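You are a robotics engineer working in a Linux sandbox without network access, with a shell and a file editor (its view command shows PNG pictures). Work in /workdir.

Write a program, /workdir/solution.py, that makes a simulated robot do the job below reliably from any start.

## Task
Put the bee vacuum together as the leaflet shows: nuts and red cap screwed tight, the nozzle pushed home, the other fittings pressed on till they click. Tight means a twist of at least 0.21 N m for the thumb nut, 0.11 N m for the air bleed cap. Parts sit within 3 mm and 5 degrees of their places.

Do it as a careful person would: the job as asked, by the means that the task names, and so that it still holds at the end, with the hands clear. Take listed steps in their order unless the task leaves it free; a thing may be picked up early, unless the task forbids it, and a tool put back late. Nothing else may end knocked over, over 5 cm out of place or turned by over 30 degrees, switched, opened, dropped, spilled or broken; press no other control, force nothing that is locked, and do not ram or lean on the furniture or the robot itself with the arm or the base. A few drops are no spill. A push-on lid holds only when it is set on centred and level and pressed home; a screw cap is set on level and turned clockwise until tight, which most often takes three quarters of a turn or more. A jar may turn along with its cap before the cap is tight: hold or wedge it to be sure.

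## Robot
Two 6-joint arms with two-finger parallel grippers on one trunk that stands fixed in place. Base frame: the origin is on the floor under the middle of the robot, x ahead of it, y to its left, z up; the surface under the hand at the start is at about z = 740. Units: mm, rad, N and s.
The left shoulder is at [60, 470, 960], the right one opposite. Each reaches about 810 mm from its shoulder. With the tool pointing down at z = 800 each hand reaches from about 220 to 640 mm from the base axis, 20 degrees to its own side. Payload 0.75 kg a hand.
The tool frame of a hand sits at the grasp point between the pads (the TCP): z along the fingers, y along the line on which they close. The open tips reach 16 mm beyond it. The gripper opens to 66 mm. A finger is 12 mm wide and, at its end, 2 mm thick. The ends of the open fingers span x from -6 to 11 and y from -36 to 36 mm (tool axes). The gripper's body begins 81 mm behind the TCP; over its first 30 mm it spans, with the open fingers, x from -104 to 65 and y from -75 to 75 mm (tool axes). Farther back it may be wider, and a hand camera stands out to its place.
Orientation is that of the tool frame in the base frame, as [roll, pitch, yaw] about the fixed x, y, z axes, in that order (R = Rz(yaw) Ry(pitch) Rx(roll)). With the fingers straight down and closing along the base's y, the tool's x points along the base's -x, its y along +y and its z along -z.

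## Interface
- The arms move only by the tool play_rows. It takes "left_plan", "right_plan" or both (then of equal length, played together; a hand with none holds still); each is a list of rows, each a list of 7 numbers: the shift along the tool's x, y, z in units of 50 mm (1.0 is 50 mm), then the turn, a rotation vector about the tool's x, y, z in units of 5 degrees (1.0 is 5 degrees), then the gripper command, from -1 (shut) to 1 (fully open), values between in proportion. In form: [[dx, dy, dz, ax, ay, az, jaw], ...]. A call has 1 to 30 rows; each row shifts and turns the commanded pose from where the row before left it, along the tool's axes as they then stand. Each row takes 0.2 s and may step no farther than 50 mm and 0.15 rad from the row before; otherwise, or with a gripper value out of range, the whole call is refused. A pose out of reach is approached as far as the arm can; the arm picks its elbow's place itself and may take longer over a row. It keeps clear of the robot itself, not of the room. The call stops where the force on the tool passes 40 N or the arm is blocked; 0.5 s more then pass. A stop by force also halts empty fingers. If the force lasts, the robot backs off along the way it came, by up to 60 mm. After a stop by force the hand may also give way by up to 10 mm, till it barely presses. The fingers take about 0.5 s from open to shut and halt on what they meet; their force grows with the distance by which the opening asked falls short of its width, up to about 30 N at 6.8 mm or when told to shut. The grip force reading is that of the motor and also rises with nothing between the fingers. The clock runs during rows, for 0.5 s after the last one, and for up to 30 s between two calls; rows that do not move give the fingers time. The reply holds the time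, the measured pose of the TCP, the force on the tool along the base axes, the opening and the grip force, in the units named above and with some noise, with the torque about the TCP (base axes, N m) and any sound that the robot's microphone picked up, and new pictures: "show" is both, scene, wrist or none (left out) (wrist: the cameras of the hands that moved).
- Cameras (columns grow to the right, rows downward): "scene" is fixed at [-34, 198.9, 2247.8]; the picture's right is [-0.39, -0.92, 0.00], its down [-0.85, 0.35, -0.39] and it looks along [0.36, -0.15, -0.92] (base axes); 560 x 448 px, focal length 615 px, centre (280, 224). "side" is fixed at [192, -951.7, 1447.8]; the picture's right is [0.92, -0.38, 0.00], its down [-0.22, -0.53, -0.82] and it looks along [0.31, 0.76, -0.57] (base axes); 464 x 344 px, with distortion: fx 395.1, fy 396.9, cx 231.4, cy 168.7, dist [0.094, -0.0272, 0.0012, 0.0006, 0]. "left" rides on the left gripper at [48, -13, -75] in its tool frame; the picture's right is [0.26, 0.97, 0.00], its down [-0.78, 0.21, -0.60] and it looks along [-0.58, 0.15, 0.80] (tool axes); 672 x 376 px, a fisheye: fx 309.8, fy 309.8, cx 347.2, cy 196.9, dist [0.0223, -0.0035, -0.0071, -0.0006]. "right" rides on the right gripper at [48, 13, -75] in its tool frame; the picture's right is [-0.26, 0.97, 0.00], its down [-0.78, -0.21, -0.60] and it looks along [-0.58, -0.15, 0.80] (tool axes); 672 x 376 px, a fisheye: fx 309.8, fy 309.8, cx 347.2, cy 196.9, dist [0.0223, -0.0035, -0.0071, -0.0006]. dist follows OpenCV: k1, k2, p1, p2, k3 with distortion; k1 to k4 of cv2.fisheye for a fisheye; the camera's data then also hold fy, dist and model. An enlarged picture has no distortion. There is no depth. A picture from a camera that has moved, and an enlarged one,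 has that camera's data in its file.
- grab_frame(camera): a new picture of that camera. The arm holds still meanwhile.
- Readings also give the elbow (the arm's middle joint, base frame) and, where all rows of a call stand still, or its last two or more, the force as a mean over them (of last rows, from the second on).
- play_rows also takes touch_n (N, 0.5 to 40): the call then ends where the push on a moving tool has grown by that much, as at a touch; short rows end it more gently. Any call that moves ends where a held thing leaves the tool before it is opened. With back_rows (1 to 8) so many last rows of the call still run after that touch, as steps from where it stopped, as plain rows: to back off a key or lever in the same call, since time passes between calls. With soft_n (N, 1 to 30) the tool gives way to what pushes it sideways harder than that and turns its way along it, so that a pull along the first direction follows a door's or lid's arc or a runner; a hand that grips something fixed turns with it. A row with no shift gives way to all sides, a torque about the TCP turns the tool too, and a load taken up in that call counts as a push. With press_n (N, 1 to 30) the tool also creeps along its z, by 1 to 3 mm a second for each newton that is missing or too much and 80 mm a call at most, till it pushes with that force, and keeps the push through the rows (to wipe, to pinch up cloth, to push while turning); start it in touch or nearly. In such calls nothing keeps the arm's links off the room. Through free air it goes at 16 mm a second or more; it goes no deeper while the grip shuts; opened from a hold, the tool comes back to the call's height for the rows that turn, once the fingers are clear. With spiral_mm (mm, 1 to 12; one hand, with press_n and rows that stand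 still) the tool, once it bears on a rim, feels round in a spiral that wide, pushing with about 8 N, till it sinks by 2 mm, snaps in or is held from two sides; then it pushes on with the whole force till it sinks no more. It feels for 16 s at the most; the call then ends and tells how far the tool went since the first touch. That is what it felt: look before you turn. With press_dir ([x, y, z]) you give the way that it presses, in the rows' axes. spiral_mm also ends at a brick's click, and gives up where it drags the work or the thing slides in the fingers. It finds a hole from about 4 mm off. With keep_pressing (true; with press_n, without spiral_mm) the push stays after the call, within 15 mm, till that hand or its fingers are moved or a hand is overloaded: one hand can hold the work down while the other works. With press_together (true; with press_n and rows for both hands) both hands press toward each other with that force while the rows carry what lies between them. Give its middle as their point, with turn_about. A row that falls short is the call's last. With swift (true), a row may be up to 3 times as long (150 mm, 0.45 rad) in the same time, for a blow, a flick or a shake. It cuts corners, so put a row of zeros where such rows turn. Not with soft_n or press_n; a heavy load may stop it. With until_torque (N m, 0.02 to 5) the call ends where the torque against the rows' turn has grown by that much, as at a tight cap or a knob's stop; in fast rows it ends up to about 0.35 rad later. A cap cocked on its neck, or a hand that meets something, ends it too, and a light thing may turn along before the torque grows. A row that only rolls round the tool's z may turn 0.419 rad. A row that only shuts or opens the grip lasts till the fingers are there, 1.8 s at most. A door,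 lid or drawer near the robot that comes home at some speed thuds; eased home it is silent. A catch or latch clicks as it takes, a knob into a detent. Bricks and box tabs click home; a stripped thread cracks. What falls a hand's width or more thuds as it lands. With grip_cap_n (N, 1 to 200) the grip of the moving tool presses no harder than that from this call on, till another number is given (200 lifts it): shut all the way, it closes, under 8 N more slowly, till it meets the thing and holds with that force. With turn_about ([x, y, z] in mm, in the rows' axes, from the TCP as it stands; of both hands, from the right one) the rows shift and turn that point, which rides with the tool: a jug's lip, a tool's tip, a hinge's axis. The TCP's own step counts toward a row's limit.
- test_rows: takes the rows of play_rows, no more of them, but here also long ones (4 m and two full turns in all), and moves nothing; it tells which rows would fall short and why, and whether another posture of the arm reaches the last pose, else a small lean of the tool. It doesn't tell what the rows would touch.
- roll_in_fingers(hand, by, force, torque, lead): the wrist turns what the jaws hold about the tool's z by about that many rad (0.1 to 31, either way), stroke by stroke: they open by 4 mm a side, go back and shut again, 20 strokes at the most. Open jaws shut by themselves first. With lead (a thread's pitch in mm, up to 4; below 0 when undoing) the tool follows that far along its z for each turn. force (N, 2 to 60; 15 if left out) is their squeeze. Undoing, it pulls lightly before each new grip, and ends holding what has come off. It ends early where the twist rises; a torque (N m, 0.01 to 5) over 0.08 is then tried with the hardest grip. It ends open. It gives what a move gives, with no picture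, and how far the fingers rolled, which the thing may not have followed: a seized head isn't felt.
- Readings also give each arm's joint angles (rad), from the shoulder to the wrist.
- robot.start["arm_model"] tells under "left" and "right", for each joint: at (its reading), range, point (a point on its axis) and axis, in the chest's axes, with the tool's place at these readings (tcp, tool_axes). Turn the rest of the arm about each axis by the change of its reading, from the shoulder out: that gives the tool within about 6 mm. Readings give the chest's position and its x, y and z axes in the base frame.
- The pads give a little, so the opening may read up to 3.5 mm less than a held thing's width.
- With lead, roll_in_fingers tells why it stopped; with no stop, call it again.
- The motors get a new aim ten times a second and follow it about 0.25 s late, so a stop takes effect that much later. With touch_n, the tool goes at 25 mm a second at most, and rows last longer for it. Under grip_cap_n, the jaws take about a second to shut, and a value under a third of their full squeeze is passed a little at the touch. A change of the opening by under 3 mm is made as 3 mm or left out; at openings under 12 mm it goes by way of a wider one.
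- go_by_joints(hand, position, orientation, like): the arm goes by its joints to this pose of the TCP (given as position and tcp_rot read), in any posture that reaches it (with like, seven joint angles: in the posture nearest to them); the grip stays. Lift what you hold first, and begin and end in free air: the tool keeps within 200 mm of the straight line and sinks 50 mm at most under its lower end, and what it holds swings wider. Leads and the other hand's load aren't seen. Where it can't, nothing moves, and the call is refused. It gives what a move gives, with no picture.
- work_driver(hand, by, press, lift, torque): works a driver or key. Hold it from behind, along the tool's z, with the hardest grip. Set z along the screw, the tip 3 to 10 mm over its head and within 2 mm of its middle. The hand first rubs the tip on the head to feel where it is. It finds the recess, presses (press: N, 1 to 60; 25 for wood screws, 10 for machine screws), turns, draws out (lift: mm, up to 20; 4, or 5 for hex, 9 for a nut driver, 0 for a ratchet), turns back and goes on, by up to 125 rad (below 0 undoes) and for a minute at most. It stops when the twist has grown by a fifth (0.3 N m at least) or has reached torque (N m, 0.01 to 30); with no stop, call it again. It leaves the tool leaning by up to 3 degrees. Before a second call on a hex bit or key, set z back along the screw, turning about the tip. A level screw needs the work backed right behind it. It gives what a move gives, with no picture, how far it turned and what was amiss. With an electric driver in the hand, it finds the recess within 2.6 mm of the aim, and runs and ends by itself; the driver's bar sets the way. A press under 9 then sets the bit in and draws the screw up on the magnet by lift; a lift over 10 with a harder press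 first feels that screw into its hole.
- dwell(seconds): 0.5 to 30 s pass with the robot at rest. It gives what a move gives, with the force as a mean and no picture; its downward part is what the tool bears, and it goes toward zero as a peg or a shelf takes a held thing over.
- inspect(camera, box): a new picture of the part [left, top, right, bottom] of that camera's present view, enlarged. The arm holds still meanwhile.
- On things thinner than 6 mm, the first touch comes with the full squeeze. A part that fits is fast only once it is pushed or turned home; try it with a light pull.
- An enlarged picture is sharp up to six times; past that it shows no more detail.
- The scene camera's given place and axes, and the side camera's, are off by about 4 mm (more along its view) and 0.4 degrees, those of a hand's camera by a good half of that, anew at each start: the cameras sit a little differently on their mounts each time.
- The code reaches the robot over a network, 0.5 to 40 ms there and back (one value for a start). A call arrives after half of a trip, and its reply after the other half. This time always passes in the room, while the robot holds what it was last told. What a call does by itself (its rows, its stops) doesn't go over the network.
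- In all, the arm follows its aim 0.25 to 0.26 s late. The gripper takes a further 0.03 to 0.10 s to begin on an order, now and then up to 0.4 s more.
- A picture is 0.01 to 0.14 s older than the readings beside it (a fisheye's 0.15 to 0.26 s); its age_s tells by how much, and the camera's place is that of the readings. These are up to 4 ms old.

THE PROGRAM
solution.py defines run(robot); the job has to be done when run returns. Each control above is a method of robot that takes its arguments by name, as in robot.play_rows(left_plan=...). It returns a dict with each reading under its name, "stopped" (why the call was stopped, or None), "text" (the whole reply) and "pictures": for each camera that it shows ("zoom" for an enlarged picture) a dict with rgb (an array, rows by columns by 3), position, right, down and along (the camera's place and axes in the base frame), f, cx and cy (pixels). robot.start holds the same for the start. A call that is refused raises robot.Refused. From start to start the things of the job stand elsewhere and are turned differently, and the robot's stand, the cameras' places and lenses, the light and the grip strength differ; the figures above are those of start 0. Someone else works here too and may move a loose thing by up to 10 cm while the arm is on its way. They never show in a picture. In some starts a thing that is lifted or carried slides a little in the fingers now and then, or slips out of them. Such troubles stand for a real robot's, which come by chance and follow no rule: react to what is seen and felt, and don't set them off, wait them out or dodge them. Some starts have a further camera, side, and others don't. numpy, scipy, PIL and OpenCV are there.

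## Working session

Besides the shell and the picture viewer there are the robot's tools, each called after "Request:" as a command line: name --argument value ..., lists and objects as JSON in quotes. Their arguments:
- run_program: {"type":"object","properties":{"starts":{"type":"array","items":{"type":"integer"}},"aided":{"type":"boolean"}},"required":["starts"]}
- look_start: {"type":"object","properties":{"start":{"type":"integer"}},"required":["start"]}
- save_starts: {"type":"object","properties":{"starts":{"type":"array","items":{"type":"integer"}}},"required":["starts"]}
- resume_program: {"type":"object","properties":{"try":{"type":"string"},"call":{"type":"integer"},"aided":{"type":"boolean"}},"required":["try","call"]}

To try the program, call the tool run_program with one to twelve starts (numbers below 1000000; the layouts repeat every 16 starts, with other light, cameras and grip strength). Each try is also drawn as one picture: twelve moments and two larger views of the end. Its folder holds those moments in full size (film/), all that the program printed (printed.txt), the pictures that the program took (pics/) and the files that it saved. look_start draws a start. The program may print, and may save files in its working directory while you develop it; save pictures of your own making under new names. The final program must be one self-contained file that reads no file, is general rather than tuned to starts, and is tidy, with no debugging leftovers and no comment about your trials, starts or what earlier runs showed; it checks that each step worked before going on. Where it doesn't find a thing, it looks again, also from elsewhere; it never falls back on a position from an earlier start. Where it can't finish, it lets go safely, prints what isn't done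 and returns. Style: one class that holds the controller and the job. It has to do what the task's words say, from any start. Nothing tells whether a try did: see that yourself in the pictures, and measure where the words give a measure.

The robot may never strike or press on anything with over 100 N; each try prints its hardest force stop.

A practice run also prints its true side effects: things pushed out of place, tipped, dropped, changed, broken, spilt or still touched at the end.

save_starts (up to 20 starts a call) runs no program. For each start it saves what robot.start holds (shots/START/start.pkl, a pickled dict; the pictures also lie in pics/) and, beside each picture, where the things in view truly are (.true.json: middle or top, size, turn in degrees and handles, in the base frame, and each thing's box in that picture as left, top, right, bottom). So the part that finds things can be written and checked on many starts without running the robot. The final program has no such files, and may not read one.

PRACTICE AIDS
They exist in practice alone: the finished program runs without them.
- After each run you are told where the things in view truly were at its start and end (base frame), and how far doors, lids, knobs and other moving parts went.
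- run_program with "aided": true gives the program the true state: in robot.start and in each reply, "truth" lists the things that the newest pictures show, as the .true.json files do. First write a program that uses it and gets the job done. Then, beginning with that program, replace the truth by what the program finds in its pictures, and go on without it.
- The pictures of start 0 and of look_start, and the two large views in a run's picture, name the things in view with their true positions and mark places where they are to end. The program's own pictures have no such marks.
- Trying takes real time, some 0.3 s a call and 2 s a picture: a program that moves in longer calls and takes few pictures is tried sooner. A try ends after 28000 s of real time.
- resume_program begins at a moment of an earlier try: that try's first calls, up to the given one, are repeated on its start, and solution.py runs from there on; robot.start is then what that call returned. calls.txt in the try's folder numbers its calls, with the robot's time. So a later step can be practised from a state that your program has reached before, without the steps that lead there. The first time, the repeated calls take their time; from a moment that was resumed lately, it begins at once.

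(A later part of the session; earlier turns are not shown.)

```bash
cd /workdir; cat src/a_geometry.py src/b_models.py
```

```text
"""Assembles the bee vacuum with two arms. Lengths are in mm, angles in rad, poses are 4 x 4 matrices."""
from types import SimpleNamespace as Record

import cv2
import numpy as np
from scipy.optimize import least_squares
from scipy.spatial.transform import Rotation

DEG = np.pi / 180
TABLE = 740.0
HANDS = ('left', 'right')
SIDE = {'left': 1, 'right': -1}
OTHER = {'left': 'right', 'right': 'left'}


# ---------------------------------------------------------------- geometry

def pose(rotation=None, position=(0, 0, 0)):
    result = np.eye(4)
    if rotation is not None:
        result[:3, :3] = rotation
    result[:3, 3] = position
    return result


def inv(T):
    return pose(T[:3, :3].T, -T[:3, :3].T @ T[:3, 3])


def rot(x=0.0, y=0.0, z=0.0):
    return cv2.Rodrigues(np.array([x, y, z], float))[0]


def rotvec(rotation):
    return Rotation.from_matrix(rotation).as_rotvec()


def at(x=0.0, y=0.0, z=0.0, yaw=0.0):
    return pose(rot(z=yaw), (x, y, z))


def step(vector):
    """The pose given by a shift and a rotation vector."""
    return pose(rot(*vector[3:]), vector[:3])


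def gap(A, B):
    """Shift and rotation vector that lead from pose A to pose B, in A's axes."""
    return np.r_[A[:3, :3].T @ (B[:3, 3] - A[:3, 3]), rotvec(A[:3, :3].T @ B[:3, :3])]


def apply(T, points):
    return np.asarray(points, float) @ T[:3, :3].T + T[:3, 3]


def norm(vector):
    return float(np.linalg.norm(vector))


def wrap(angle):
    return (angle + np.pi) % (2 * np.pi) - np.pi


def yaw_of(T):
    return np.arctan2(T[1, 0] - T[0, 1], T[0, 0] + T[1, 1])


def lean_of(T):
    return np.arccos(np.clip(T[2, 2], -1, 1))


def raised(T, height):
    return at(z=height) @ T


def upright(T, z=None):
    return at(T[0, 3], T[1, 3], T[2, 3] if z is None else z, yaw_of(T))


def down(heading=0.0, tilt=0.0):
    """Tool axes with the fingers down, the camera looking along heading, the tips leaning that way by tilt."""
    return rot(z=heading) @ rot(y=np.pi - tilt)


# ---------------------------------------------------------------- the arms

UPPER_ARM = np.array([59.5, 0, 300.0])
FOREARM = 300.0
WRIST_TO_TCP = 199.8
JOINT_LOW = np.array([-3.05, -1.81, 0.33, -1.9, 0.2, -3.05])
JOINT_HIGH = np.array([3.05, 1.22, 3.1, 1.9, 2.19, 3.05])


def shoulder(hand):
    return np.array([60.0, 470.0 * SIDE[hand], 960.0])


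def chain(hand, q):
    """Tool pose at the joint angles q, with each joint's axis and a point on it."""
    waist = rot(z=q[0])
    elbow = shoulder(hand) + waist @ rot(y=q[1]) @ UPPER_ARM
    forearm = waist @ rot(y=q[1] + q[2])
    wrist = elbow + FOREARM * forearm[:, 2]
    rolled = forearm @ rot(z=q[3])
    tool = rolled @ rot(y=q[4]) @ rot(z=q[5])
    axes = np.array([waist[:, 2], waist[:, 1], waist[:, 1], forearm[:, 2], rolled[:, 1], tool[:, 2]])
    points = np.array([shoulder(hand), shoulder(hand), elbow, wrist, wrist, wrist])
    return pose(tool, wrist + WRIST_TO_TCP * tool[:, 2]), axes, points


def forward(hand, q):
    return chain(hand, q)[0]


def levers(hand, q, behind=0.0):
    """Shift of a point of the tool's axis per rad of each joint."""
    T, axes, points = chain(hand, q)
    return np.cross(axes, T[:3, 3] - behind * T[:3, 2] - points)


def joints(hand, T):
    """Joint angles for a tool pose, elbow up; a pose out of reach gives a straight arm."""
    wrist = T[:3, 3] - WRIST_TO_TCP * T[:3, 2] - shoulder(hand)
    upper, offset = norm(UPPER_ARM), np.arctan2(UPPER_ARM[0], UPPER_ARM[2])
    bend = np.arccos(np.clip((wrist @ wrist - upper ** 2 - FOREARM ** 2) / (2 * upper * FOREARM), -1, 1))
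    waist = np.arctan2(wrist[1], wrist[0])
    lift = (np.arctan2(np.hypot(*wrist[:2]), wrist[2]) - offset
            - np.arctan2(FOREARM * np.sin(bend), upper + FOREARM * np.cos(bend)))
    R = (rot(z=waist) @ rot(y=lift + bend + offset)).T @ T[:3, :3]
    return np.array([waist, lift, bend + offset, np.arctan2(R[1, 2], R[0, 2]), np.arccos(np.clip(R[2, 2], -1, 1)),
                     np.arctan2(R[2, 1], -R[2, 0])])


def room_in_joints(q):
    return float(np.min(np.minimum(q - JOINT_LOW, JOINT_HIGH - q)))


def play(hand, q):
    """Middle and half width of the band by which each joint stays behind its aim."""
    load = levers(hand, q, 110)[1, 2] / 400
    middle = np.array([0, 0.93 * load, -0.42, 0, 0, 0])
    half = np.array([0.1, 0.65 * abs(load) + 0.01, 0.3, 0.1, 0.12, 0.18])
    return middle * DEG, half * DEG


GIVE = np.array([0.16, 0.16, 0.2, 0.4, 0.4, 0.8]) * DEG / 1000  # rad per N mm


# ---------------------------------------------------------------- edge models of the parts

ORIGIN = np.eye(4)


def circle(r, z, frame=ORIGIN, count=40, span=(0, 360)):
    a = (span[0] + (np.arange(count) + 0.5) / count * (span[1] - span[0])) * DEG
    points = np.c_[r * np.cos(a), r * np.sin(a), np.full(count, z)]
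    return 'edges', (apply(frame, points), np.c_[-np.sin(a), np.cos(a), 0 * a] @ frame[:3, :3].T)


def line(p, q, frame=ORIGIN, count=10):
    p, q = apply(frame, [p, q])
    share = (np.arange(count)[:, None] + 1) / (count + 1)
    return 'edges', (p + share * (q - p), np.tile((q - p) / norm(q - p), (count, 1)))


def flank(r0, z0, r1, z1, frame=ORIGIN, count=8):
    """The two outlines of a cone, which depend on the point of view."""
    return 'flanks', (r0, z0, r1, z1, frame, count)


def tube(outer, inner, z0, z1, frame=ORIGIN):
    return 'tubes', (outer, inner, z0, z1, inv(frame))


def solid(planes, frame=ORIGIN):
    """The convex body of all points p with plane[:3] . p < plane[3]."""
    planes = np.array(planes, float)
    normals = planes[:, :3] @ frame[:3, :3].T
    return 'solids', (normals, planes[:, 3] + normals @ frame[:3, 3])


def block(low, high, frame=ORIGIN):
    return solid(np.r_[np.c_[np.eye(3), high], -np.c_[np.eye(3), low]], frame)


def turned(*profile, bore=0.0):
    """Edges and body of a part of revolution, from (radius, height) pairs going up."""
    pieces = [circle(r, z, count=67) for r, z in profile]
    for (r0, z0), (r1, z1) in zip(profile, profile[1:]):
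        if z1 > z0:
            pieces.append(tube(min(r0, r1), bore, z0, z1))
        if z1 > z0 + 3.5:
            pieces.append(flank(r0, z0, r1, z1))
    return pieces


def model(pieces, rough=0.08):
    """rough: by how much facets or ribs depart from the edges."""
    shape = Record(rough=rough, **{kind: [data for name, data in pieces if name == kind]
                                   for kind in ('edges', 'flanks', 'tubes', 'solids')})
    shape.points = np.vstack([points for points, _ in shape.edges])
    shape.low, shape.high = shape.points.min(0), shape.points.max(0)
    return shape


LUGS = [at(yaw=angle * DEG) @ at(98) for angle in (90, 200, 340)]
BETWEEN_LUGS = ((100, 190), (210, 330), (350, 440))
MOTOR_SEAT = at(-44, 24.1)
BLEED_NECK = at(0, -56.9)
BATTERY_BAY = at(49, 20)
ELBOW_TUBE = pose(rot(x=np.pi / 2), (0, 0, 55))


def can_model():
    pieces = [tube(75, 72, 0, 120), tube(83, 72, 108.5, 114), tube(75, 0, 0, 3), circle(75, 0), flank(75, 0, 75, 100),
              circle(75, 120), circle(72, 120, count=60), circle(60, 20)]
    pieces += [circle(83, z, count=20, span=span) for span in BETWEEN_LUGS for z in (108.5, 114)]
    for lug in LUGS:
        pieces += [block((-20, -11, 107), (11, 11, 112.5), lug), line((11, -11, 112.5), (11, 11, 112.5), lug, 6),
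                   tube(3, 0, 112.5, 134, lug), flank(3, 112.5, 3, 133, lug, 5), circle(2, 136, lug, 8)]
        pieces += [line((-15, y, 112.5), (11, y, 112.5), lug, 6) for y in (-11, 11)]
    return model(pieces)


def plate_model():
    pieces = [tube(82.5, 0, 0, 6), tube(14, 11.7, 6, 26.4), circle(14, 26.4), circle(11.7, 26.4),
              flank(14, 6, 14, 26.4, count=4),
              tube(23.65, 20.5, 6, 10.8, MOTOR_SEAT), circle(23.65, 10.8, MOTOR_SEAT), circle(20.5, 6, MOTOR_SEAT),
              circle(23.65, 6, MOTOR_SEAT), circle(3.76, 6, MOTOR_SEAT, 8),
              tube(9.6, 6.7, 6, 17.6, BLEED_NECK), circle(9.6, 17.6, BLEED_NECK, 20), circle(6.7, 17.6, BLEED_NECK, 20)]
    pieces += [circle(3.76, 6, MOTOR_SEAT @ at(yaw=k * 60 * DEG) @ at(12), 8) for k in range(6)]
    pieces += [circle(82.5, 6, count=24, span=span) for span in BETWEEN_LUGS]
    for lug in LUGS:
        pieces += [circle(12, 6, lug, 12, (-86, 86)), circle(3.5, 6, lug, 12), tube(12, 3.5, 0, 6, lug)]
        pieces += [line((-16, y, 6), (-4, y, 6), lug, 3) for y in (-11.2, 11.2)]
    for bay in (BATTERY_BAY, BATTERY_BAY @ at(yaw=np.pi)):
        pieces += [block((15.6, -26.5, 6), (18.5, 26.5, 18.2), bay), block((-18.5, 23.6, 6), (18.5, 26.5, 18.2), bay)]
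        for x, y, z in ((18.5, 26.5, 6), (18.5, 26.5, 18.2), (15.6, 23.6, 6)):
            pieces += [line((x, -y, z), (x, y, z), bay, 8), line((-x, y, z), (x, y, z), bay, 6)]
    return model(pieces)


def battery_model():
    pieces = [block((-15, -23, 0), (15, 23, 48.8))]
    for frame in (ORIGIN, at(yaw=np.pi)):
        for z in (0, 16, 48.8):
            pieces += [line((15, -23, z), (15, 23, z), frame), line((-15, 23, z), (15, 23, z), frame, 7)]
        pieces += [line((14.5, y, 0), (14.5, y, 48.8), frame) for y in (-22.5, 22.5)]
    return model(pieces)


def elbow_model():
    pieces = turned((18.5, 0), (18.5, 24), bore=14) + [circle(14, 0), tube(14, 0, 21, 40), flank(14, 26, 14, 40, count=3)]
    for angle in (np.arange(6) + 0.5) * 15 * DEG:
        frame = pose(rot(x=angle), (0, -15 * (1 - np.cos(angle)), 40 + 15 * np.sin(angle)))
        pieces += [tube(14, 0, -3.5, 3.5, frame), flank(14, -2, 14, 2, frame, 1)]
    return model(pieces + [tube(14, 0, 15, 75, ELBOW_TUBE), flank(14, 15, 14, 75, ELBOW_TUBE, 12),
                           circle(14, 75, ELBOW_TUBE)])


def finger_corners(opening, back):
    """Corners of both fingers' cross-sections at a distance back from the tips."""
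    return [(x, side * (opening / 2 + y), 16 - back) for side in (1, -1)
            for x in (-1.5 - 0.342 * back, 8.5 + 0.202 * back) for y in (0.091 * back, 1.67 + 0.429 * back)]


def finger_model(opening):
    tip, middle, far = (np.reshape(finger_corners(opening, back), (2, 4, 3)) for back in (0, 25, 30))
    pieces = []
    for k, side in enumerate((1, -1)):
        pieces += [line(tip[k, 2], tip[k, 0], count=8), line(tip[k, 0], far[k, 0], count=20),
                   line(tip[k, 3], middle[k, 3], count=20), line(tip[k, 2], tip[k, 3], count=2),
                   solid([(0, 0, 1, 16), (0, 0, -1, 90), (1, 0, 0.202, 11.7), (-1, 0, 0.342, 7),
                          (0, -side, 0, -opening / 2), (0, side, 0.429, opening / 2 + 8.5)])]
    return model(pieces, 0.02)


SHAPES = {
    'can': can_model(),
    'cage': model([tube(50, 48, 86, 100), circle(50, 100, count=60), circle(48, 100, count=60), circle(49.5, 0),
                   circle(50, 86), flank(50, 5, 50, 100), tube(50, 48, 0, 86), tube(49, 0, 0, 3)]),
    'cage top': model(turned((50, 6), (50, 9), bore=11.85) + turned((15, 9), (15, 22), bore=11.85) + [circle(11.85, 22)]),
    'ring': model([tube(83.5, 75.5, 0, 8)] + [circle(r, z, count=120) for r in (83.5, 75.5) for z in (0, 8)]),
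    'plate': plate_model(),
    'nut': model(turned((13.72, 5), (13.72, 16), bore=3.26) + [circle(3.26, 16, count=16)], 0.3),
    'cap': model(turned((14.3, 0), (14.3, 15), (13.5, 16)), 0.25),
    'filter': model(turned((19.5, 0), (19.5, 16.2), (18, 18))),
    'motor': model(turned((27, 0), (27, 32.7), (27, 45.5), (27, 61), (22, 63), (17.3, 63), (17.3, 75))
                   + [circle(r + d, 75, count=16) for r in (3.5, 7.5, 11.5) for d in (-0.75, 0.75)]),
    'battery': battery_model(),
    'muffler': model(turned((22.4, 0), (22.4, 21.8), (18.9, 26)), 0.25),
    'elbow': elbow_model(),
    'nozzle': model([circle(17, 0), flank(17, 0, 17, 60.5), flank(17, 60.5, 11, 90), circle(11, 90),
                     circle(8.7, 90, count=20), tube(17, 8.7, 0, 60.5), tube(11, 8.7, 60.5, 90)]),
}
```

```bash
cd /workdir; cat src/c_vision.py src/d_space.py src/e_parts.py
```

```text
# ---------------------------------------------------------------- fitting models to pictures

def camera_pose(picture):
    axes = np.c_[picture['right'], picture['down'], picture['along']]
    return pose(Rotation.from_matrix(axes).as_matrix(), picture['position'])


def make_view(picture, camera):
    """A picture without distortion, taken from the given camera pose."""
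    rgb = np.asarray(picture['rgb'])
    return Record(rgb=rgb, image=np.log(cv2.GaussianBlur(rgb.astype(np.float32), (0, 0), 0.8) + 25), f=picture['f'],
                  centre=np.array([picture['cx'], picture['cy']]) - 0.5, camera=camera, ridges=None)


def pixels(view, points):
    """Where points, given in the camera's axes, lie in the picture."""
    return view.centre + view.f * points[..., :2] / np.maximum(points[..., 2:], 1)


def in_picture(view, uv, margin=3):
    return np.all((uv > margin) & (uv < np.array(view.image.shape[1::-1]) - 1 - margin), axis=-1)


def outline(shape, eye):
    """Points and directions of a shape's edges as seen from eye, and which of them exist from there."""
    points, tangents = [p for p, _ in shape.edges], [t for _, t in shape.edges]
    exists = [np.ones(len(p), bool) for p in points]
    for r0, z0, r1, z1, frame, count in shape.flanks:
        x, y, z = apply(inv(frame), eye)
        cosine = (r0 + (r1 - r0) / (z1 - z0) * (z - z0)) / max(np.hypot(x, y), 1e-6)
        for side in (1, -1):
            a = np.arctan2(y, x) + side * np.arccos(np.clip(cosine, -1, 1))
            p, t = line((r0 * np.cos(a), r0 * np.sin(a), z0), (r1 * np.cos(a), r1 * np.sin(a), z1), frame, count)[1]
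            points.append(p)
            tangents.append(t)
            exists.append(np.full(count, abs(cosine) < 0.95))
    return np.vstack(points), np.vstack(tangents), np.concatenate(exists)


def hidden_by(shape, points, eye, margin=0.25):
    """Which of the points the shape's bodies hide from eye; all in the shape's axes."""
    hidden = np.zeros(len(points), bool)
    for outer, inner, z0, z1, frame in shape.tubes:
        p = apply(frame, points)
        ray = apply(frame, eye) - p
        rise = np.where(abs(ray[:, 2]) < 1e-6, 1e-6, ray[:, 2])
        a, b = (z0 + margin - p[:, 2]) / rise, (z1 - margin - p[:, 2]) / rise
        enter, leave = np.maximum(np.minimum(a, b), 0), np.minimum(np.maximum(a, b), 1)
        nearest = np.clip(-(p[:, :2] * ray[:, :2]).sum(1) / ((ray[:, :2] ** 2).sum(1) + 1e-9), enter, leave)
        r = [np.hypot(*(p[:, :2] + t[:, None] * ray[:, :2]).T) for t in (enter, leave, nearest)]
        hidden |= (leave > enter) & (r[2] < outer - margin) & (np.maximum(r[0], r[1]) > inner + margin)
    for normals, limits in shape.solids:
        slope = (eye - points) @ normals.T
        slope = np.where(abs(slope) < 1e-6, 1e-6, slope)
        t = (limits - margin - points @ normals.T) / slope
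        hidden |= np.where(slope < 0, t, 0).max(1, initial=0) < np.where(slope > 0, t, 1).min(1, initial=1)
    return hidden


def visible_edges(view, shape, T, blockers=()):
    """The edge points of a shape at pose T that the view shows, with their pixels and normals there."""
    seen = inv(view.camera) @ T
    eye = inv(seen)[:3, 3]
    points, tangents, shown = outline(shape, eye)
    local = apply(seen, points)
    uv = pixels(view, local)
    shown &= (local[:, 2] > 10) & in_picture(view, uv) & ~hidden_by(shape, points, eye)
    for other, place in blockers:
        shown &= ~hidden_by(other, apply(inv(place) @ T, points), apply(inv(place), view.camera[:3, 3]), -0.3)
    along = pixels(view, local + 0.1 * tangents @ seen[:3, :3].T) - uv
    along /= np.linalg.norm(along, axis=1)[:, None] + 1e-9
    return points[shown], uv[shown], np.c_[-along[:, 1], along[:, 0]][shown]


def nearest_edges(view, uv, normals, reach):
    """Signed distance from each pixel to the picture's edge along its normal, and that edge's weight."""
    steps = np.arange(-int(reach) - 3, int(reach) + 4)
    profile = 0
    for aside in (-2, 0, 2):
        spots = uv[:, None] + steps[:, None] * normals[:, None] + aside * normals[:, None, ::-1] * (1, -1)
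        profile = profile + cv2.remap(view.image, spots.astype(np.float32), None, cv2.INTER_LINEAR,
                                      borderMode=cv2.BORDER_REPLICATE) / 3
    slope = np.linalg.norm(profile[:, 2:] - profile[:, :-2], axis=2)
    middle = slope[:, 1:-1]
    peaks = (middle >= slope[:, :-2]) & (middle > slope[:, 2:]) & (middle > 0.045)
    score = peaks * np.sqrt(np.minimum(middle, 0.5)) * np.exp(-0.5 * (steps[2:-2] / (0.6 * reach)) ** 2)
    best, rows = score.argmax(1) + 1, np.arange(len(uv))
    before, top, after = slope[rows, best - 1], slope[rows, best], slope[rows, best + 1]
    shift = np.clip(0.5 * (before - after) / np.minimum(before - 2 * top + after, -1e-6), -0.5, 0.5)
    return steps[1:-1][best] + shift, np.where(score.max(1) > 0, np.minimum(top / 0.15, 1), 0)


def ridge_maps(view):
    """Edge strength of the half-size picture for eight directions."""
    if view.ridges is None:
        small = cv2.resize(view.image, None, fx=0.5, fy=0.5, interpolation=cv2.INTER_AREA)
        gx, gy = cv2.Sobel(small, -1, 1, 0) / 4, cv2.Sobel(small, -1, 0, 1) / 4
        xx, xy, yy = (gx * gx).sum(2), (gx * gy).sum(2), (gy * gy).sum(2)
        strength = np.sqrt(xx + yy) + 1e-6
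        view.ridges = [(np.minimum(strength / 0.35, 1) * ((xx * c * c + 2 * xy * c * s + yy * s * s) / strength ** 2) ** 4)
                       .astype(np.float32) for c, s in zip(np.cos(np.arange(8) * np.pi / 8), np.sin(np.arange(8) * np.pi / 8))]
    return view.ridges


def shifts(xs, ys, zs=(0,), yaws=(0,)):
    """All combinations of these shifts and turns about z, as poses."""
    x, y, z, yaw = np.array(np.meshgrid(xs, ys, zs, yaws), float).reshape(4, -1)
    result = np.tile(np.eye(4), (len(x), 1, 1))
    result[:, :3, 3] = np.c_[x, y, z]
    result[:, 0, 0] = result[:, 1, 1] = np.cos(yaw)
    result[:, 1, 0], result[:, 0, 1] = np.sin(yaw), -np.sin(yaw)
    return result


def span(half, pitch):
    count = int(np.ceil(half / pitch))
    return np.arange(-count, count + 1) * pitch


def search(view, shape, T, candidates, blockers=(), blur=3):
    """The one among candidate poses near T whose edges agree best with the picture, and its score."""
    points, _, normals = visible_edges(view, shape, T, blockers)
    if len(points) < 8:
        return T, 0.0
    every, blur = 1 + len(points) // 250, int(np.clip(blur / 1.5, 1, 9)) | 1
    points, normals = points[::every], normals[::every]
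    maps = np.array([cv2.GaussianBlur(cv2.dilate(m, np.ones((blur, blur))), (0, 0), 0.5 + blur / 2) for m in ridge_maps(view)])
    direction = np.round(np.arctan2(normals[:, 1], normals[:, 0]) / (np.pi / 8)).astype(int) % 8
    scores = []
    for first in range(0, len(candidates), 1000):
        seen = inv(view.camera) @ candidates[first:first + 1000]
        uv = pixels(view, points @ seen[:, :3, :3].transpose(0, 2, 1) + seen[:, None, :3, 3])
        inside = in_picture(view, uv)
        uv = np.where(inside[..., None], uv / 2, 0).astype(int)
        scores.append(np.where(inside, maps[direction, uv[..., 1], uv[..., 0]], 0.12).mean(1))
    scores = np.concatenate(scores)
    return candidates[scores.argmax()], float(scores.max())


def fit(view, shape, T, doubt, blockers=(), reaches=(12, 8, 5, 3, 2.5), prior=None):
    """Draws a shape's pose onto the picture's edges. doubt: how far, along its own axes, it may be from the prior."""
    prior = T if prior is None else prior
    firmness = np.diag(1 / np.array(doubt, float) ** 2)
    for reach in reaches:
        points, uv, normals = visible_edges(view, shape, T, blockers)
        if len(points) < 8:
            return Record(T=T, share=0.0, count=0, information=np.zeros((6, 6)))
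        rough = shape.rough * view.f / norm(apply(T, points.mean(0)) - view.camera[:3, 3])
        distance, weight = nearest_edges(view, uv, normals, reach + 1.5 * rough)
        wanted = (uv * normals).sum(1) + distance
        for round_ in range(4):
            seen = inv(view.camera) @ T
            local = apply(seen, points)
            miss = wanted - (pixels(view, local) * normals).sum(1)
            pull = view.f / local[:, 2:] * np.c_[normals, -(normals * local[:, :2]).sum(1) / local[:, 2]] @ seen[:3, :3]
            jacobian = np.c_[pull, np.cross(points, pull)]
            trust = weight / (1 + (miss / max(0.6 + 2 * rough, 0.6 * reach / (1 + round_))) ** 2) / 4
            information = jacobian.T @ (jacobian * trust[:, None])
            T = T @ step(np.linalg.solve(information + firmness, jacobian.T @ (trust * miss) + firmness @ gap(T, prior)))
    agree = (abs(miss) < 1.3 + 1.3 * rough) & (weight > 0)
    return Record(T=T, share=float(agree.mean()), count=int(agree.sum()), information=information)


def best_fit(view, shape, T, doubt, blockers=()):
    """Fits from several distances, since edges that lie close together are easily mistaken for one another."""
    ray, best = apply(T, (shape.low + shape.high) / 2) - view.camera[:3, 3], None
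    for nearer, reach in ((0, 6), (0, 14), (0.015, 10), (-0.015, 10), (0.035, 10), (-0.035, 10)):
        found = fit(view, shape, pose(None, -nearer * ray) @ T, doubt, blockers, (reach, reach, 5, 3, 2.5), T)
        best = found if best is None or found.share > best.share + 0.02 else best
        if best.share > 0.88:
            break
    return best


# ---------------------------------------------------------------- room for the hand

HAND_BODY = np.array(
    [(x, y, z) for x in (-35, 0, 35) for y in (-75, -38, 0, 38, 75) for z in (-81, -111)]
    + [(x, y, z) for x, z in ((-60, -105), (-100, -100), (-110, -140)) for y in (-25, 25)]
    + [(x, y, z) for x in (42, 65) for y in (-24, 0, 24) for z in (-68, -90)]
    + [(40 * np.cos(a), 40 * np.sin(a), z) for a in np.arange(6) * 60 * DEG for z in (-160, -215)], float)


def distance_to(shape, points):
    """Distance of each point from the shape's bodies, negative inside."""
    result = np.full(len(points), 1e3)
    for outer, inner, z0, z1, frame in shape.tubes:
        x, y, z = apply(frame, points).T
        r = np.hypot(x, y)
        aside = np.maximum(r - outer, inner - r if inner else -1e3)
        along = np.maximum(z0 - z, z - z1)
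        result = np.minimum(result, np.where((aside > 0) & (along > 0), np.hypot(aside, along), np.maximum(aside, along)))
    for normals, limits in shape.solids:
        result = np.minimum(result, (points @ normals.T - limits).max(1))
    return result


def clearance(points, obstacles):
    """Distance of each point from the nearest of the obstacles, as far as it is under about 40 mm."""
    result = np.full(len(points), 40.0)
    for shape, T in obstacles:
        local = apply(inv(T), points)
        near = np.all((local > shape.low - 40) & (local < shape.high + 40), axis=1)
        if near.any():
            result[near] = np.minimum(result[near], distance_to(shape, local[near]))
    return result


def disc_of(shape, T):
    """Middle and radius of a disc on the table that covers the shape."""
    (x, y), radius = cv2.minEnclosingCircle(apply(T, shape.points)[:, :2].astype(np.float32))
    return x, y, radius


def hand_room(hand, T, opening, obstacles):
    """How much room the hand has at this pose, in mm; under 0 it touches something or is out of reach."""
    q = joints(hand, T)
    if room_in_joints(q) < 0.02:
        return -100.0
    fingers = apply(T, [p for back in (0, 8, 18, 30, 45, 65) for p in finger_corners(opening, back)])
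    body = apply(T, HAND_BODY)
    room = clearance(np.r_[fingers, body], obstacles)
    return min(3 * room[:len(fingers)].min(), room[len(fingers):].min(), body[:, 2].min() - TABLE,
               10 + 200 * room_in_joints(q))


def strain(hand, T):
    """How far the wrist is twisted from its easy posture."""
    q = joints(hand, T)
    return abs(q[3]) + 0.5 * abs(q[5]) + 3 * max(0.0, 0.6 - q[4]) + 3 * max(0.0, 0.7 - q[2])


def between(A, B, share):
    return A @ step(share * gap(A, B))


def eased(length, pace):
    """Shares of a way of this length, row by row, with a gentle start and end."""
    count = max(1, int(np.ceil(1.4 * length / pace + min(2.0, length / 5))))
    t = np.arange(1, count + 1) / count
    return t - 0.4 * np.sin(2 * np.pi * t) / (2 * np.pi) if count > 2 else t


# ---------------------------------------------------------------- what is known of each part

GOOD_SHARE = 0.5  # of a model's edges must be found in a picture


def part(pinch, width, opening, seat, round=True, wall=0.0, wide=False, screwed=False):
    """pinch: height at which it is taken; wall: radius of the wall by which it is taken; seat: its place on the can."""
    return Record(pinch=pinch, width=width, opening=opening, seat=seat, round=round, wall=wall, wide=wide, screwed=screwed)


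PLATE_SEAT = at(z=123)
PARTS = {
    'can': part(108, 22, 50, ORIGIN, round=False),
    'cage': part(93, 2, 30, at(z=6), wall=49, wide=True),
    'cage top': part(17, 30, 52, at(z=100)),
    'ring': part(9, 8, 30, at(z=115), wall=79.5, wide=True),
    'plate': part(16, 28, 46, PLATE_SEAT, round=False, wide=True),
    'nut': part(12, 27.4, 48, at(z=129), screwed=True),
    'cap': part(11, 28.6, 48, PLATE_SEAT @ BLEED_NECK @ at(z=6), screwed=True),
    'filter': part(13, 39, 58, PLATE_SEAT @ MOTOR_SEAT @ at(z=6)),
    'motor': part(50, 54, 66, PLATE_SEAT @ MOTOR_SEAT @ at(z=6)),
    'battery': part(38, 30, 52, PLATE_SEAT @ BATTERY_BAY @ at(z=6), round=False),
    'muffler': part(14, 44.8, 64, PLATE_SEAT @ MOTOR_SEAT @ at(z=69)),
    'elbow': part(55, 28, 50, PLATE_SEAT @ at(z=6), round=False),
    'nozzle': part(40, 34, 56, PLATE_SEAT @ at(z=6) @ ELBOW_TUBE @ at(z=50)),
}
PINCH = at(3, 0, 10)  # the point between the pads at which things are taken
LUG_GRASPS = [lug @ pose(down(heading * DEG, tilt * DEG), (3, 0, 110)) @ inv(PINCH)
              for lug in LUGS for heading, tilt in ((0, 0), (180, 0), (180, 25), (180, 50))]
```

```bash
cd /workdir; cat src/f_control.py
```

```text
class BeeVacuumJob:
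    """The controller of both arms and the steps of the leaflet."""

    def __init__(self, robot):
        self.robot = robot
        self.reading = robot.start
        self.things = []
        self.fixtures = []
        self.scene_shift = np.zeros(3)
        self.arms = {}
        for hand in HANDS:
            mount = inv(self.read(hand)) @ camera_pose(robot.start['pictures'][hand])
            self.arms[hand] = Record(offset=np.zeros(6), bias=np.zeros(6), lag=np.zeros(6), aim=self.read(hand),
                                     goal=joints(hand, self.read(hand)), opening=66.0, held=None, grasp=None,
                                     given_mount=mount, mount=mount)

    # ------------------------------------------------------------ moving

    def read(self, hand):
        rotation = Rotation.from_euler('xyz', self.reading[hand + '_tcp_rot']).as_matrix()
        return pose(rotation, self.reading[hand + '_position'])

    def angles(self, hand):
        return joints(hand, self.read(hand)) + self.arms[hand].offset

    def tool(self, hand):
        return forward(hand, self.angles(hand))

    def force(self, hand):
        return np.array(self.reading.get(hand + '_mean force', self.reading[hand + '_ft_force']), float)

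    def width(self, hand):
        return self.reading[hand + '_width']

    def forget_aim(self, hand):
        """After a stop or a built-in skill the robot aims at the pose that it has."""
        arm = self.arms[hand]
        arm.aim, arm.goal = self.read(hand), joints(hand, self.read(hand))
        arm.lag, arm.bias = np.array([0, 1.0, 1.0, 0, 0, 0]), np.zeros(6)

    def follow(self, hand, path, push=None, **options):
        """Runs through true joint angles, a row each, aiming ahead by the joints' sag and play and by what a push takes."""
        arm, aims, last = self.arms[hand], [], self.arms[hand].aim
        for q in path:
            goal = np.clip(q - arm.offset, JOINT_LOW, JOINT_HIGH)
            middle, half = play(hand, goal)
            extra = np.zeros(6) if push is None else GIVE * (levers(hand, q) @ push)
            arm.lag = np.clip(arm.lag + (6 * (goal - arm.goal) + 2 * extra) / half, -1, 1)
            arm.goal = goal
            aim = forward(hand, np.clip(goal + middle + half * arm.lag + arm.bias + extra, JOINT_LOW - 0.003, JOINT_HIGH))
            way = gap(last, aim)
            count = int(max(norm(way[:3]) / 45, norm(way[3:]) / 0.14)) + 1
            aims += [between(last, aim, k / count) for k in range(1, count + 1)]
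            last = aim
        for first in range(0, len(aims), 30):
            rows = []
            for aim in aims[first:first + 30]:
                way, arm.aim = gap(arm.aim, aim), aim
                rows.append([*(way[:3] / 50), *(way[3:] / (5 * DEG)), arm.opening / 33 - 1])
            self.reading = self.robot.play_rows(**{hand + '_plan': np.array(rows).tolist()}, **options)
            if arm.held:
                arm.held.T = self.tool(hand) @ inv(arm.grasp)
            if self.reading['stopped']:
                self.forget_aim(hand)
                raise RuntimeError(f"the {hand} arm was stopped: {self.reading['stopped']}")

    def goal(self, hand):
        return forward(hand, self.arms[hand].goal + self.arms[hand].offset)

    def straight(self, hand, A, B, pace):
        way = gap(A, B)
        return [joints(hand, between(A, B, share)) for share in eased(max(norm(way[:3]), 250 * norm(way[3:])), pace)]

    def glide(self, hand, T, pace=25):
        """Moves the tool along a straight line, by pace mm a row."""
        path = self.straight(hand, self.goal(hand), T, pace)
        self.follow(hand, path + path[-1:] * 3)

    def settle(self, hand, T, within=0.6, point=(3, 0, 10), height=1.2):
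        """Corrects the aim in free air until a point of the tool is where pose T has it; returns what is left.

        The wrist joints stick and slip, so the last millimetres are left to the waist, the elbow and the shoulder."""
        arm = self.arms[hand]
        for attempt in range(10):
            q, tool = self.angles(hand), self.tool(hand)
            miss, askew = apply(T, point) - apply(tool, point), norm(gap(tool, T)[3:])
            slack = 1 + 0.08 * attempt
            if norm(miss[:2]) < within * slack and abs(miss[2]) < height * slack and askew < 1.2 * DEG:
                break
            change = joints(hand, T) - q
            if norm(miss) < 4 and askew < 0.9 * DEG:
                used = [0, 1, 2] if abs(miss[2]) > 0.8 * height else [0, 2]
                weights = np.array([1, 1, 0.15])
                change = np.zeros(6)
                change[used] = np.linalg.lstsq((levers(hand, q)[used] * weights).T, miss * weights, rcond=None)[0]
                change[abs(change) < 0.04 * DEG] = 0
            self.follow(hand, [arm.goal + arm.offset + change])
        wanted = joints(hand, T) - arm.offset
        arm.bias, arm.goal = np.clip(arm.bias + arm.goal - wanted, -2.5 * DEG, 2.5 * DEG), wanted
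        return norm((apply(T, point) - apply(self.tool(hand), point))[:2])

    def press(self, hand, T, force, direction=(0, 0, -1), beyond=4.0):
        """Goes along a line towards pose T and on until it pushes with this force. Returns how far it is short of T."""
        direction, push, aside = np.array(direction, float), 0.0, np.zeros(3)
        rest = -self.force(hand) @ direction
        depth = (apply(self.tool(hand), PINCH[:3, 3]) - apply(T, PINCH[:3, 3])) @ direction
        for _ in range(40):
            lead = 2.0 if push else max(2.0, -0.3 * depth)
            self.follow(hand, [joints(hand, pose(None, aside + direction * (depth + lead)) @ T)] * 2, direction * push)
            miss = apply(T, PINCH[:3, 3]) - apply(self.tool(hand), PINCH[:3, 3])
            before, depth = depth, -miss @ direction
            felt = -self.force(hand) @ direction - rest
            self.trace(hand, T, depth, push, felt)
            if depth > beyond or (depth - before < 0.7 and (felt > force or push > 1.5 * force)):
                break
            if depth - before < 0.7:
                push += np.clip(0.8 * (force - felt), 2, 8)
            elif not push:
                aside += 0.6 * (miss + depth * direction)
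        self.follow(hand, [joints(hand, pose(None, aside + direction * depth) @ T)] * 2)
        return -depth

    def haul(self, hand, path):
        """Drags a load along a path, pulling harder where the arm stays behind, and slackens at the end."""
        ahead = np.zeros(6)
        pieces = [path[first:first + 6] for first in range(0, len(path), 6)] + [path[-1:]] * 4
        for piece in pieces:
            self.follow(hand, [q + ahead for q in piece + piece[-1:]])
            behind = piece[-1] - self.angles(hand)
            ahead = np.clip(ahead + 0.8 * behind * (1, 0.5, 1, 0.5, 0.5, 1), -7 * DEG, 7 * DEG)
            way = gap(self.tool(hand), forward(hand, path[-1]))
            if norm(way[:3]) < 4 and norm(way[3:]) < 2 * DEG:
                break
        self.follow(hand, [self.angles(hand)] * 3)

    def trace(self, *details):
        pass

    def grip(self, hand, opening, **options):
        """Opens or shuts the fingers; the arm keeps its aim."""
        self.arms[hand].opening = opening
        self.reading = self.robot.play_rows(**{hand + '_plan': [[0.0] * 6 + [opening / 33 - 1]] * 3}, **options)

    def obstacles(self, *without):
        held = [arm.held for arm in self.arms.values()]
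        return self.fixtures + [(SHAPES[thing.kind], thing.T) for thing in self.things
                                if not any(thing is other for other in (*held, *without))]

    def path_room(self, hand, path):
        arm, obstacles = self.arms[hand], self.obstacles()
        points = np.r_[HAND_BODY, [p for back in (0, 25, 50) for p in finger_corners(arm.opening, back)]]
        if arm.held:
            points = np.r_[points, apply(inv(arm.grasp), SHAPES[arm.held.kind].points[::3])]
        swept = np.vstack([apply(forward(hand, np.clip(q, JOINT_LOW, JOINT_HIGH)), points) for q in path])
        return min(clearance(swept, obstacles).min(), swept[:, 2].min() - TABLE + 5)

    def travel(self, hand, T):
        """Goes up as far as is needed, across by the joints, and down to T."""
        start, routes = self.goal(hand), []
        for height in np.arange(max(start[2, 3], T[2, 3]), 1200, 20) if min(start[2, 3], T[2, 3]) < 1180 else [1200]:
            over_start, over_end = raised(start, height - start[2, 3]), raised(T, height - T[2, 3])
            a, b = (np.clip(joints(hand, P), JOINT_LOW, JOINT_HIGH) for P in (over_start, over_end))
            length = max(1.2 * norm(over_end[:3, 3] - over_start[:3, 3]), 300 * abs(b - a).max())
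            room = self.path_room(hand, [a + s * (b - a) for s in np.linspace(0, 1, 3 + int(length / 20))])
            routes.append((min(room, 22), -height, over_start, over_end, [a + s * (b - a) for s in eased(length, 42)]))
            if room > 22:
                break
        _, _, over_start, over_end, across = max(routes, key=lambda route: route[:2])
        path = self.straight(hand, start, over_start, 35) + across + self.straight(hand, over_end, T, 35)
        self.follow(hand, path + path[-1:] * 3)

    def park(self, hand):
        """Takes the arm out of the other one's way and out of the scene camera's view of the table."""
        T = pose(down(1.2 * SIDE[hand]), (170, 740 * SIDE[hand], 1080))
        if norm(self.tool(hand)[:3, 3] - T[:3, 3]) > 40:
            self.travel(hand, T)

    def take_turn(self, hand):
        """Moves the other arm aside unless it is there already."""
        other = OTHER[hand]
        if self.tool(other)[1, 3] * SIDE[other] < 400:
            self.travel(other, pose(down(), (330, 480 * SIDE[other], 1020)))

    # ------------------------------------------------------------ looking

    def hand_picture(self, hand, box):
        picture = self.robot.inspect(camera=hand, box=[int(v) for v in box])['pictures']['zoom']
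        arm = self.arms[hand]
        read = joints(hand, camera_pose(picture) @ inv(arm.given_mount))
        view = make_view(picture, forward(hand, read + arm.offset) @ arm.mount)
        view.read, view.tool = read, forward(hand, read + arm.offset)
        view.fingers = (finger_model(self.width(hand)), view.tool)
        return view

    def look(self, hand, points, margin=10):
        """An enlarged picture from the hand of the region that holds these points."""
        lens = self.robot.start['pictures'][hand]
        local = apply(inv(self.tool(hand) @ self.arms[hand].mount), points)
        aside = np.hypot(local[:, 0], local[:, 1]) + 1e-9
        uv = lens['f'] * np.minimum(np.arctan2(aside, local[:, 2]), 0.85)[:, None] * local[:, :2] / aside[:, None]
        uv += (lens['cx'], lens['cy'])
        pad = lens['f'] * margin / np.linalg.norm(local, axis=1).mean()
        middle, half = (uv.max(0) + uv.min(0)) / 2, np.maximum((uv.max(0) - uv.min(0)) / 2 + pad, 50)
        size = np.array(lens['rgb'].shape[1::-1])
        low, high = np.clip(middle - half, (110, 0), size - (170, 60)), np.clip(middle + half, (170, 60), size - (90, 0))
        return self.hand_picture(hand, [*low, *high])

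    def blockers(self, view, thing):
        """What may stand between the hand's camera and a thing."""
        return [(SHAPES[other.kind], other.T) for other in self.things
                if other is not thing and norm(other.T[:3, 3] - thing.T[:3, 3]) < 260] + [view.fingers]

    def find_in(self, view, thing, within, yaw=0.0, doubt=(20, 20, 3, 0.01, 0.01, 0.2), heights=(-4, 0, 4)):
        """Finds a thing within so many mm of where it is thought to be."""
        shape, blockers, T = SHAPES[thing.kind], self.blockers(view, thing), thing.T
        scale = norm(view.camera[:3, 3] - apply(T, (shape.low + shape.high) / 2)) / view.f
        pitch, turn = max(4 * scale, within / 14), 1.5 / norm(shape.high[:2])
        for reach, pitch, lifts, yaws in ((within, pitch, heights, span(yaw, pitch * turn)),
                                          (pitch + 1, pitch / 2.5, span(3, 1.5), span(min(yaw, pitch * turn), pitch * turn / 2))):
            moves = shifts(span(reach, pitch), span(reach, pitch), lifts, yaws)
            T, _ = search(view, shape, T, pose(None, T[:3, 3]) @ moves @ pose(T[:3, :3]), blockers, pitch / scale)
        return best_fit(view, shape, T, doubt, blockers)

    def points_of(self, thing):
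        return apply(thing.T, SHAPES[thing.kind].points)

    def look_at(self, hand, thing, within=12, yaw=None):
        """Looks at a thing that stands still and notes its pose. Tells whether it was seen."""
        yaw = (0.0 if PARTS[thing.kind].round else within / 100) if yaw is None else yaw
        doubt = (within / 2, within / 2, min(3, within / 2), 0.006, 0.006, max(yaw / 2, 0.01))
        found = self.find_in(self.look(hand, self.points_of(thing), within + 4), thing, within, yaw, doubt)
        if found.share < GOOD_SHARE or found.count < 25:
            return False
        self.move_thing(thing, pose(self.turned_to(thing.T, found.T)[:3, :3], found.T[:3, 3]))
        return True

    def turned_to(self, T, like):
        """Pose T, turned about the vertical so that it comes nearest to the pose like."""
        return pose(rot(z=yaw_of(pose(like[:3, :3] @ T[:3, :3].T))) @ T[:3, :3], T[:3, 3])

    def move_thing(self, thing, T):
        """Notes a new pose; what is built into the can goes along with it."""
        change = T @ inv(thing.T)
        for other in self.things:
            if other is thing or (other.built and thing.built):
                other.T = change @ other.T

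    # ------------------------------------------------------------ calibration

    def find_mount(self, hand):
        """Learns from the open fingertips where the hand's camera truly sits."""
        arm = self.arms[hand]
        view = self.hand_picture(hand, [187, 36, 507, 356])
        shape, moves = view.fingers[0], span(9, 1)
        T, _ = search(view, shape, view.tool, view.tool @ shifts(moves, moves, moves))
        found = fit(view, shape, T, (5, 5, 5, 0.004, 0.004, 0.004), prior=view.tool)
        if found.share < GOOD_SHARE:
            return False
        arm.mount = inv(found.T) @ view.camera
        return True

    def viewpoint(self, hand, thing, turn, tilt, distance):
        """A pose from which the hand sees the whole thing, as near to the wished one as the arm can take."""
        target = apply(thing.T, (0, 0, SHAPES[thing.kind].high[2] * 0.7))
        azimuth = np.arctan2(*(target - shoulder(hand))[1::-1])
        for attempt in range(8):
            R = down(azimuth + turn * 0.85 ** attempt, tilt + 0.1 * attempt)
            T = pose(R, target - R @ (48 - 0.35 * distance, 0, 0.94 * distance - 75))
            if T[2, 3] > TABLE + 90 and hand_room(hand, T, 66, self.obstacles()) > 35:
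                return T
            distance += 12
        return None

    def calibrate(self):
        """Finds each joint's reading error from pictures of the large parts, taken in various postures."""
        marks = [self.thing(kind) for kind in ('can', 'plate', 'ring')]
        first, sightings = [mark.T for mark in marks], []
        for hand in HANDS:
            self.take_turn(hand)
            near = min(marks[1:], key=lambda mark: norm(mark.T[:3, 3] - shoulder(hand)))
            mounted, seen = False, 0
            for mark, turn, tilt in ((near, 0, 0), (near, 1.2, 0.15), (near, -1.2, 0.15), (marks[0], 0, 0.3),
                                     (marks[0], 0.7, 0.5), (marks[0], -0.7, 0.5), (near, 0.3, 0.6)):
                T = self.viewpoint(hand, mark, turn, tilt, 250)
                if T is None:
                    continue
                self.travel(hand, T)
                mounted = mounted or self.find_mount(hand)
                within = (60, 35, 25)[min(seen, 2)]
                view = self.look(hand, self.points_of(mark), within)
                found = self.find_in(view, mark, within, 0 if mark.kind == 'ring' else 0.1,
                                     (30, 30, 30, 0.15, 0.15, 0.15), span(within / 2, 12))
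                found = fit(view, SHAPES[mark.kind], found.T, (30, 30, 30, 0.15, 0.15, 0.15), [view.fingers])
                if mounted and found.share > GOOD_SHARE:
                    seen += 1
                    sightings.append(Record(hand=hand, read=view.read, seen=inv(view.camera) @ found.T,
                                            mark=[m.kind for m in marks].index(mark.kind), information=found.information))
                    self.solve_offsets(marks, first, sightings)
            if seen < 3:
                raise RuntimeError(f"the {hand} hand's camera could not be calibrated")
        self.scene_shift = np.mean([mark.T[:3, 3] - T[:3, 3] for mark, T in zip(marks, first)], axis=0)
        for thing in self.things:
            if not any(thing is mark for mark in marks):
                thing.T = pose(None, self.scene_shift) @ thing.T
        self.fixtures = [(shape, pose(None, self.scene_shift) @ T) for shape, T in self.fixtures]

    def solve_offsets(self, marks, first, sightings):
        usual = np.tile([2, 0.4, 0.6, 4, 1.5, 3], 2) * DEG
        floor = np.diag(np.array([0.4, 0.4, 0.6, 0.003, 0.003, 0.003]) ** 2)
        weights = [np.linalg.cholesky(np.linalg.inv(np.linalg.inv(s.information + 1e-3 * np.eye(6)) + floor)).T
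                   for s in sightings]

        def misfit(x):
            result = [x[:12] / usual, x[12:] / np.tile([10, 10, 0.05], len(marks))]
            for s, weight in zip(sightings, weights):
                offset = x[:12].reshape(2, 6)[HANDS.index(s.hand)]
                dx, dy, yaw = x[12:].reshape(-1, 3)[s.mark]
                seen = forward(s.hand, s.read + offset) @ self.arms[s.hand].mount @ s.seen
                place = at(dx, dy) @ first[s.mark] @ at(yaw=yaw)
                result.append(weight @ gap(seen, self.turned_to(place, seen) if marks[s.mark].kind == 'ring' else place))
            return np.concatenate(result)

        x = least_squares(misfit, np.zeros(12 + 3 * len(marks)), x_scale='jac').x
        solution = least_squares(misfit, x, loss='cauchy', f_scale=2.5, x_scale='jac')
        for hand, offset in zip(HANDS, solution.x[:12].reshape(2, 6)):
            self.arms[hand].offset = offset
        for mark, T, (dx, dy, yaw) in zip(marks, first, solution.x[12:].reshape(-1, 3)):
            mark.T = at(dx, dy) @ T @ at(yaw=yaw)
        return solution.fun

    def thing(self, kind):
        return next(thing for thing in self.things if thing.kind == kind)
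```

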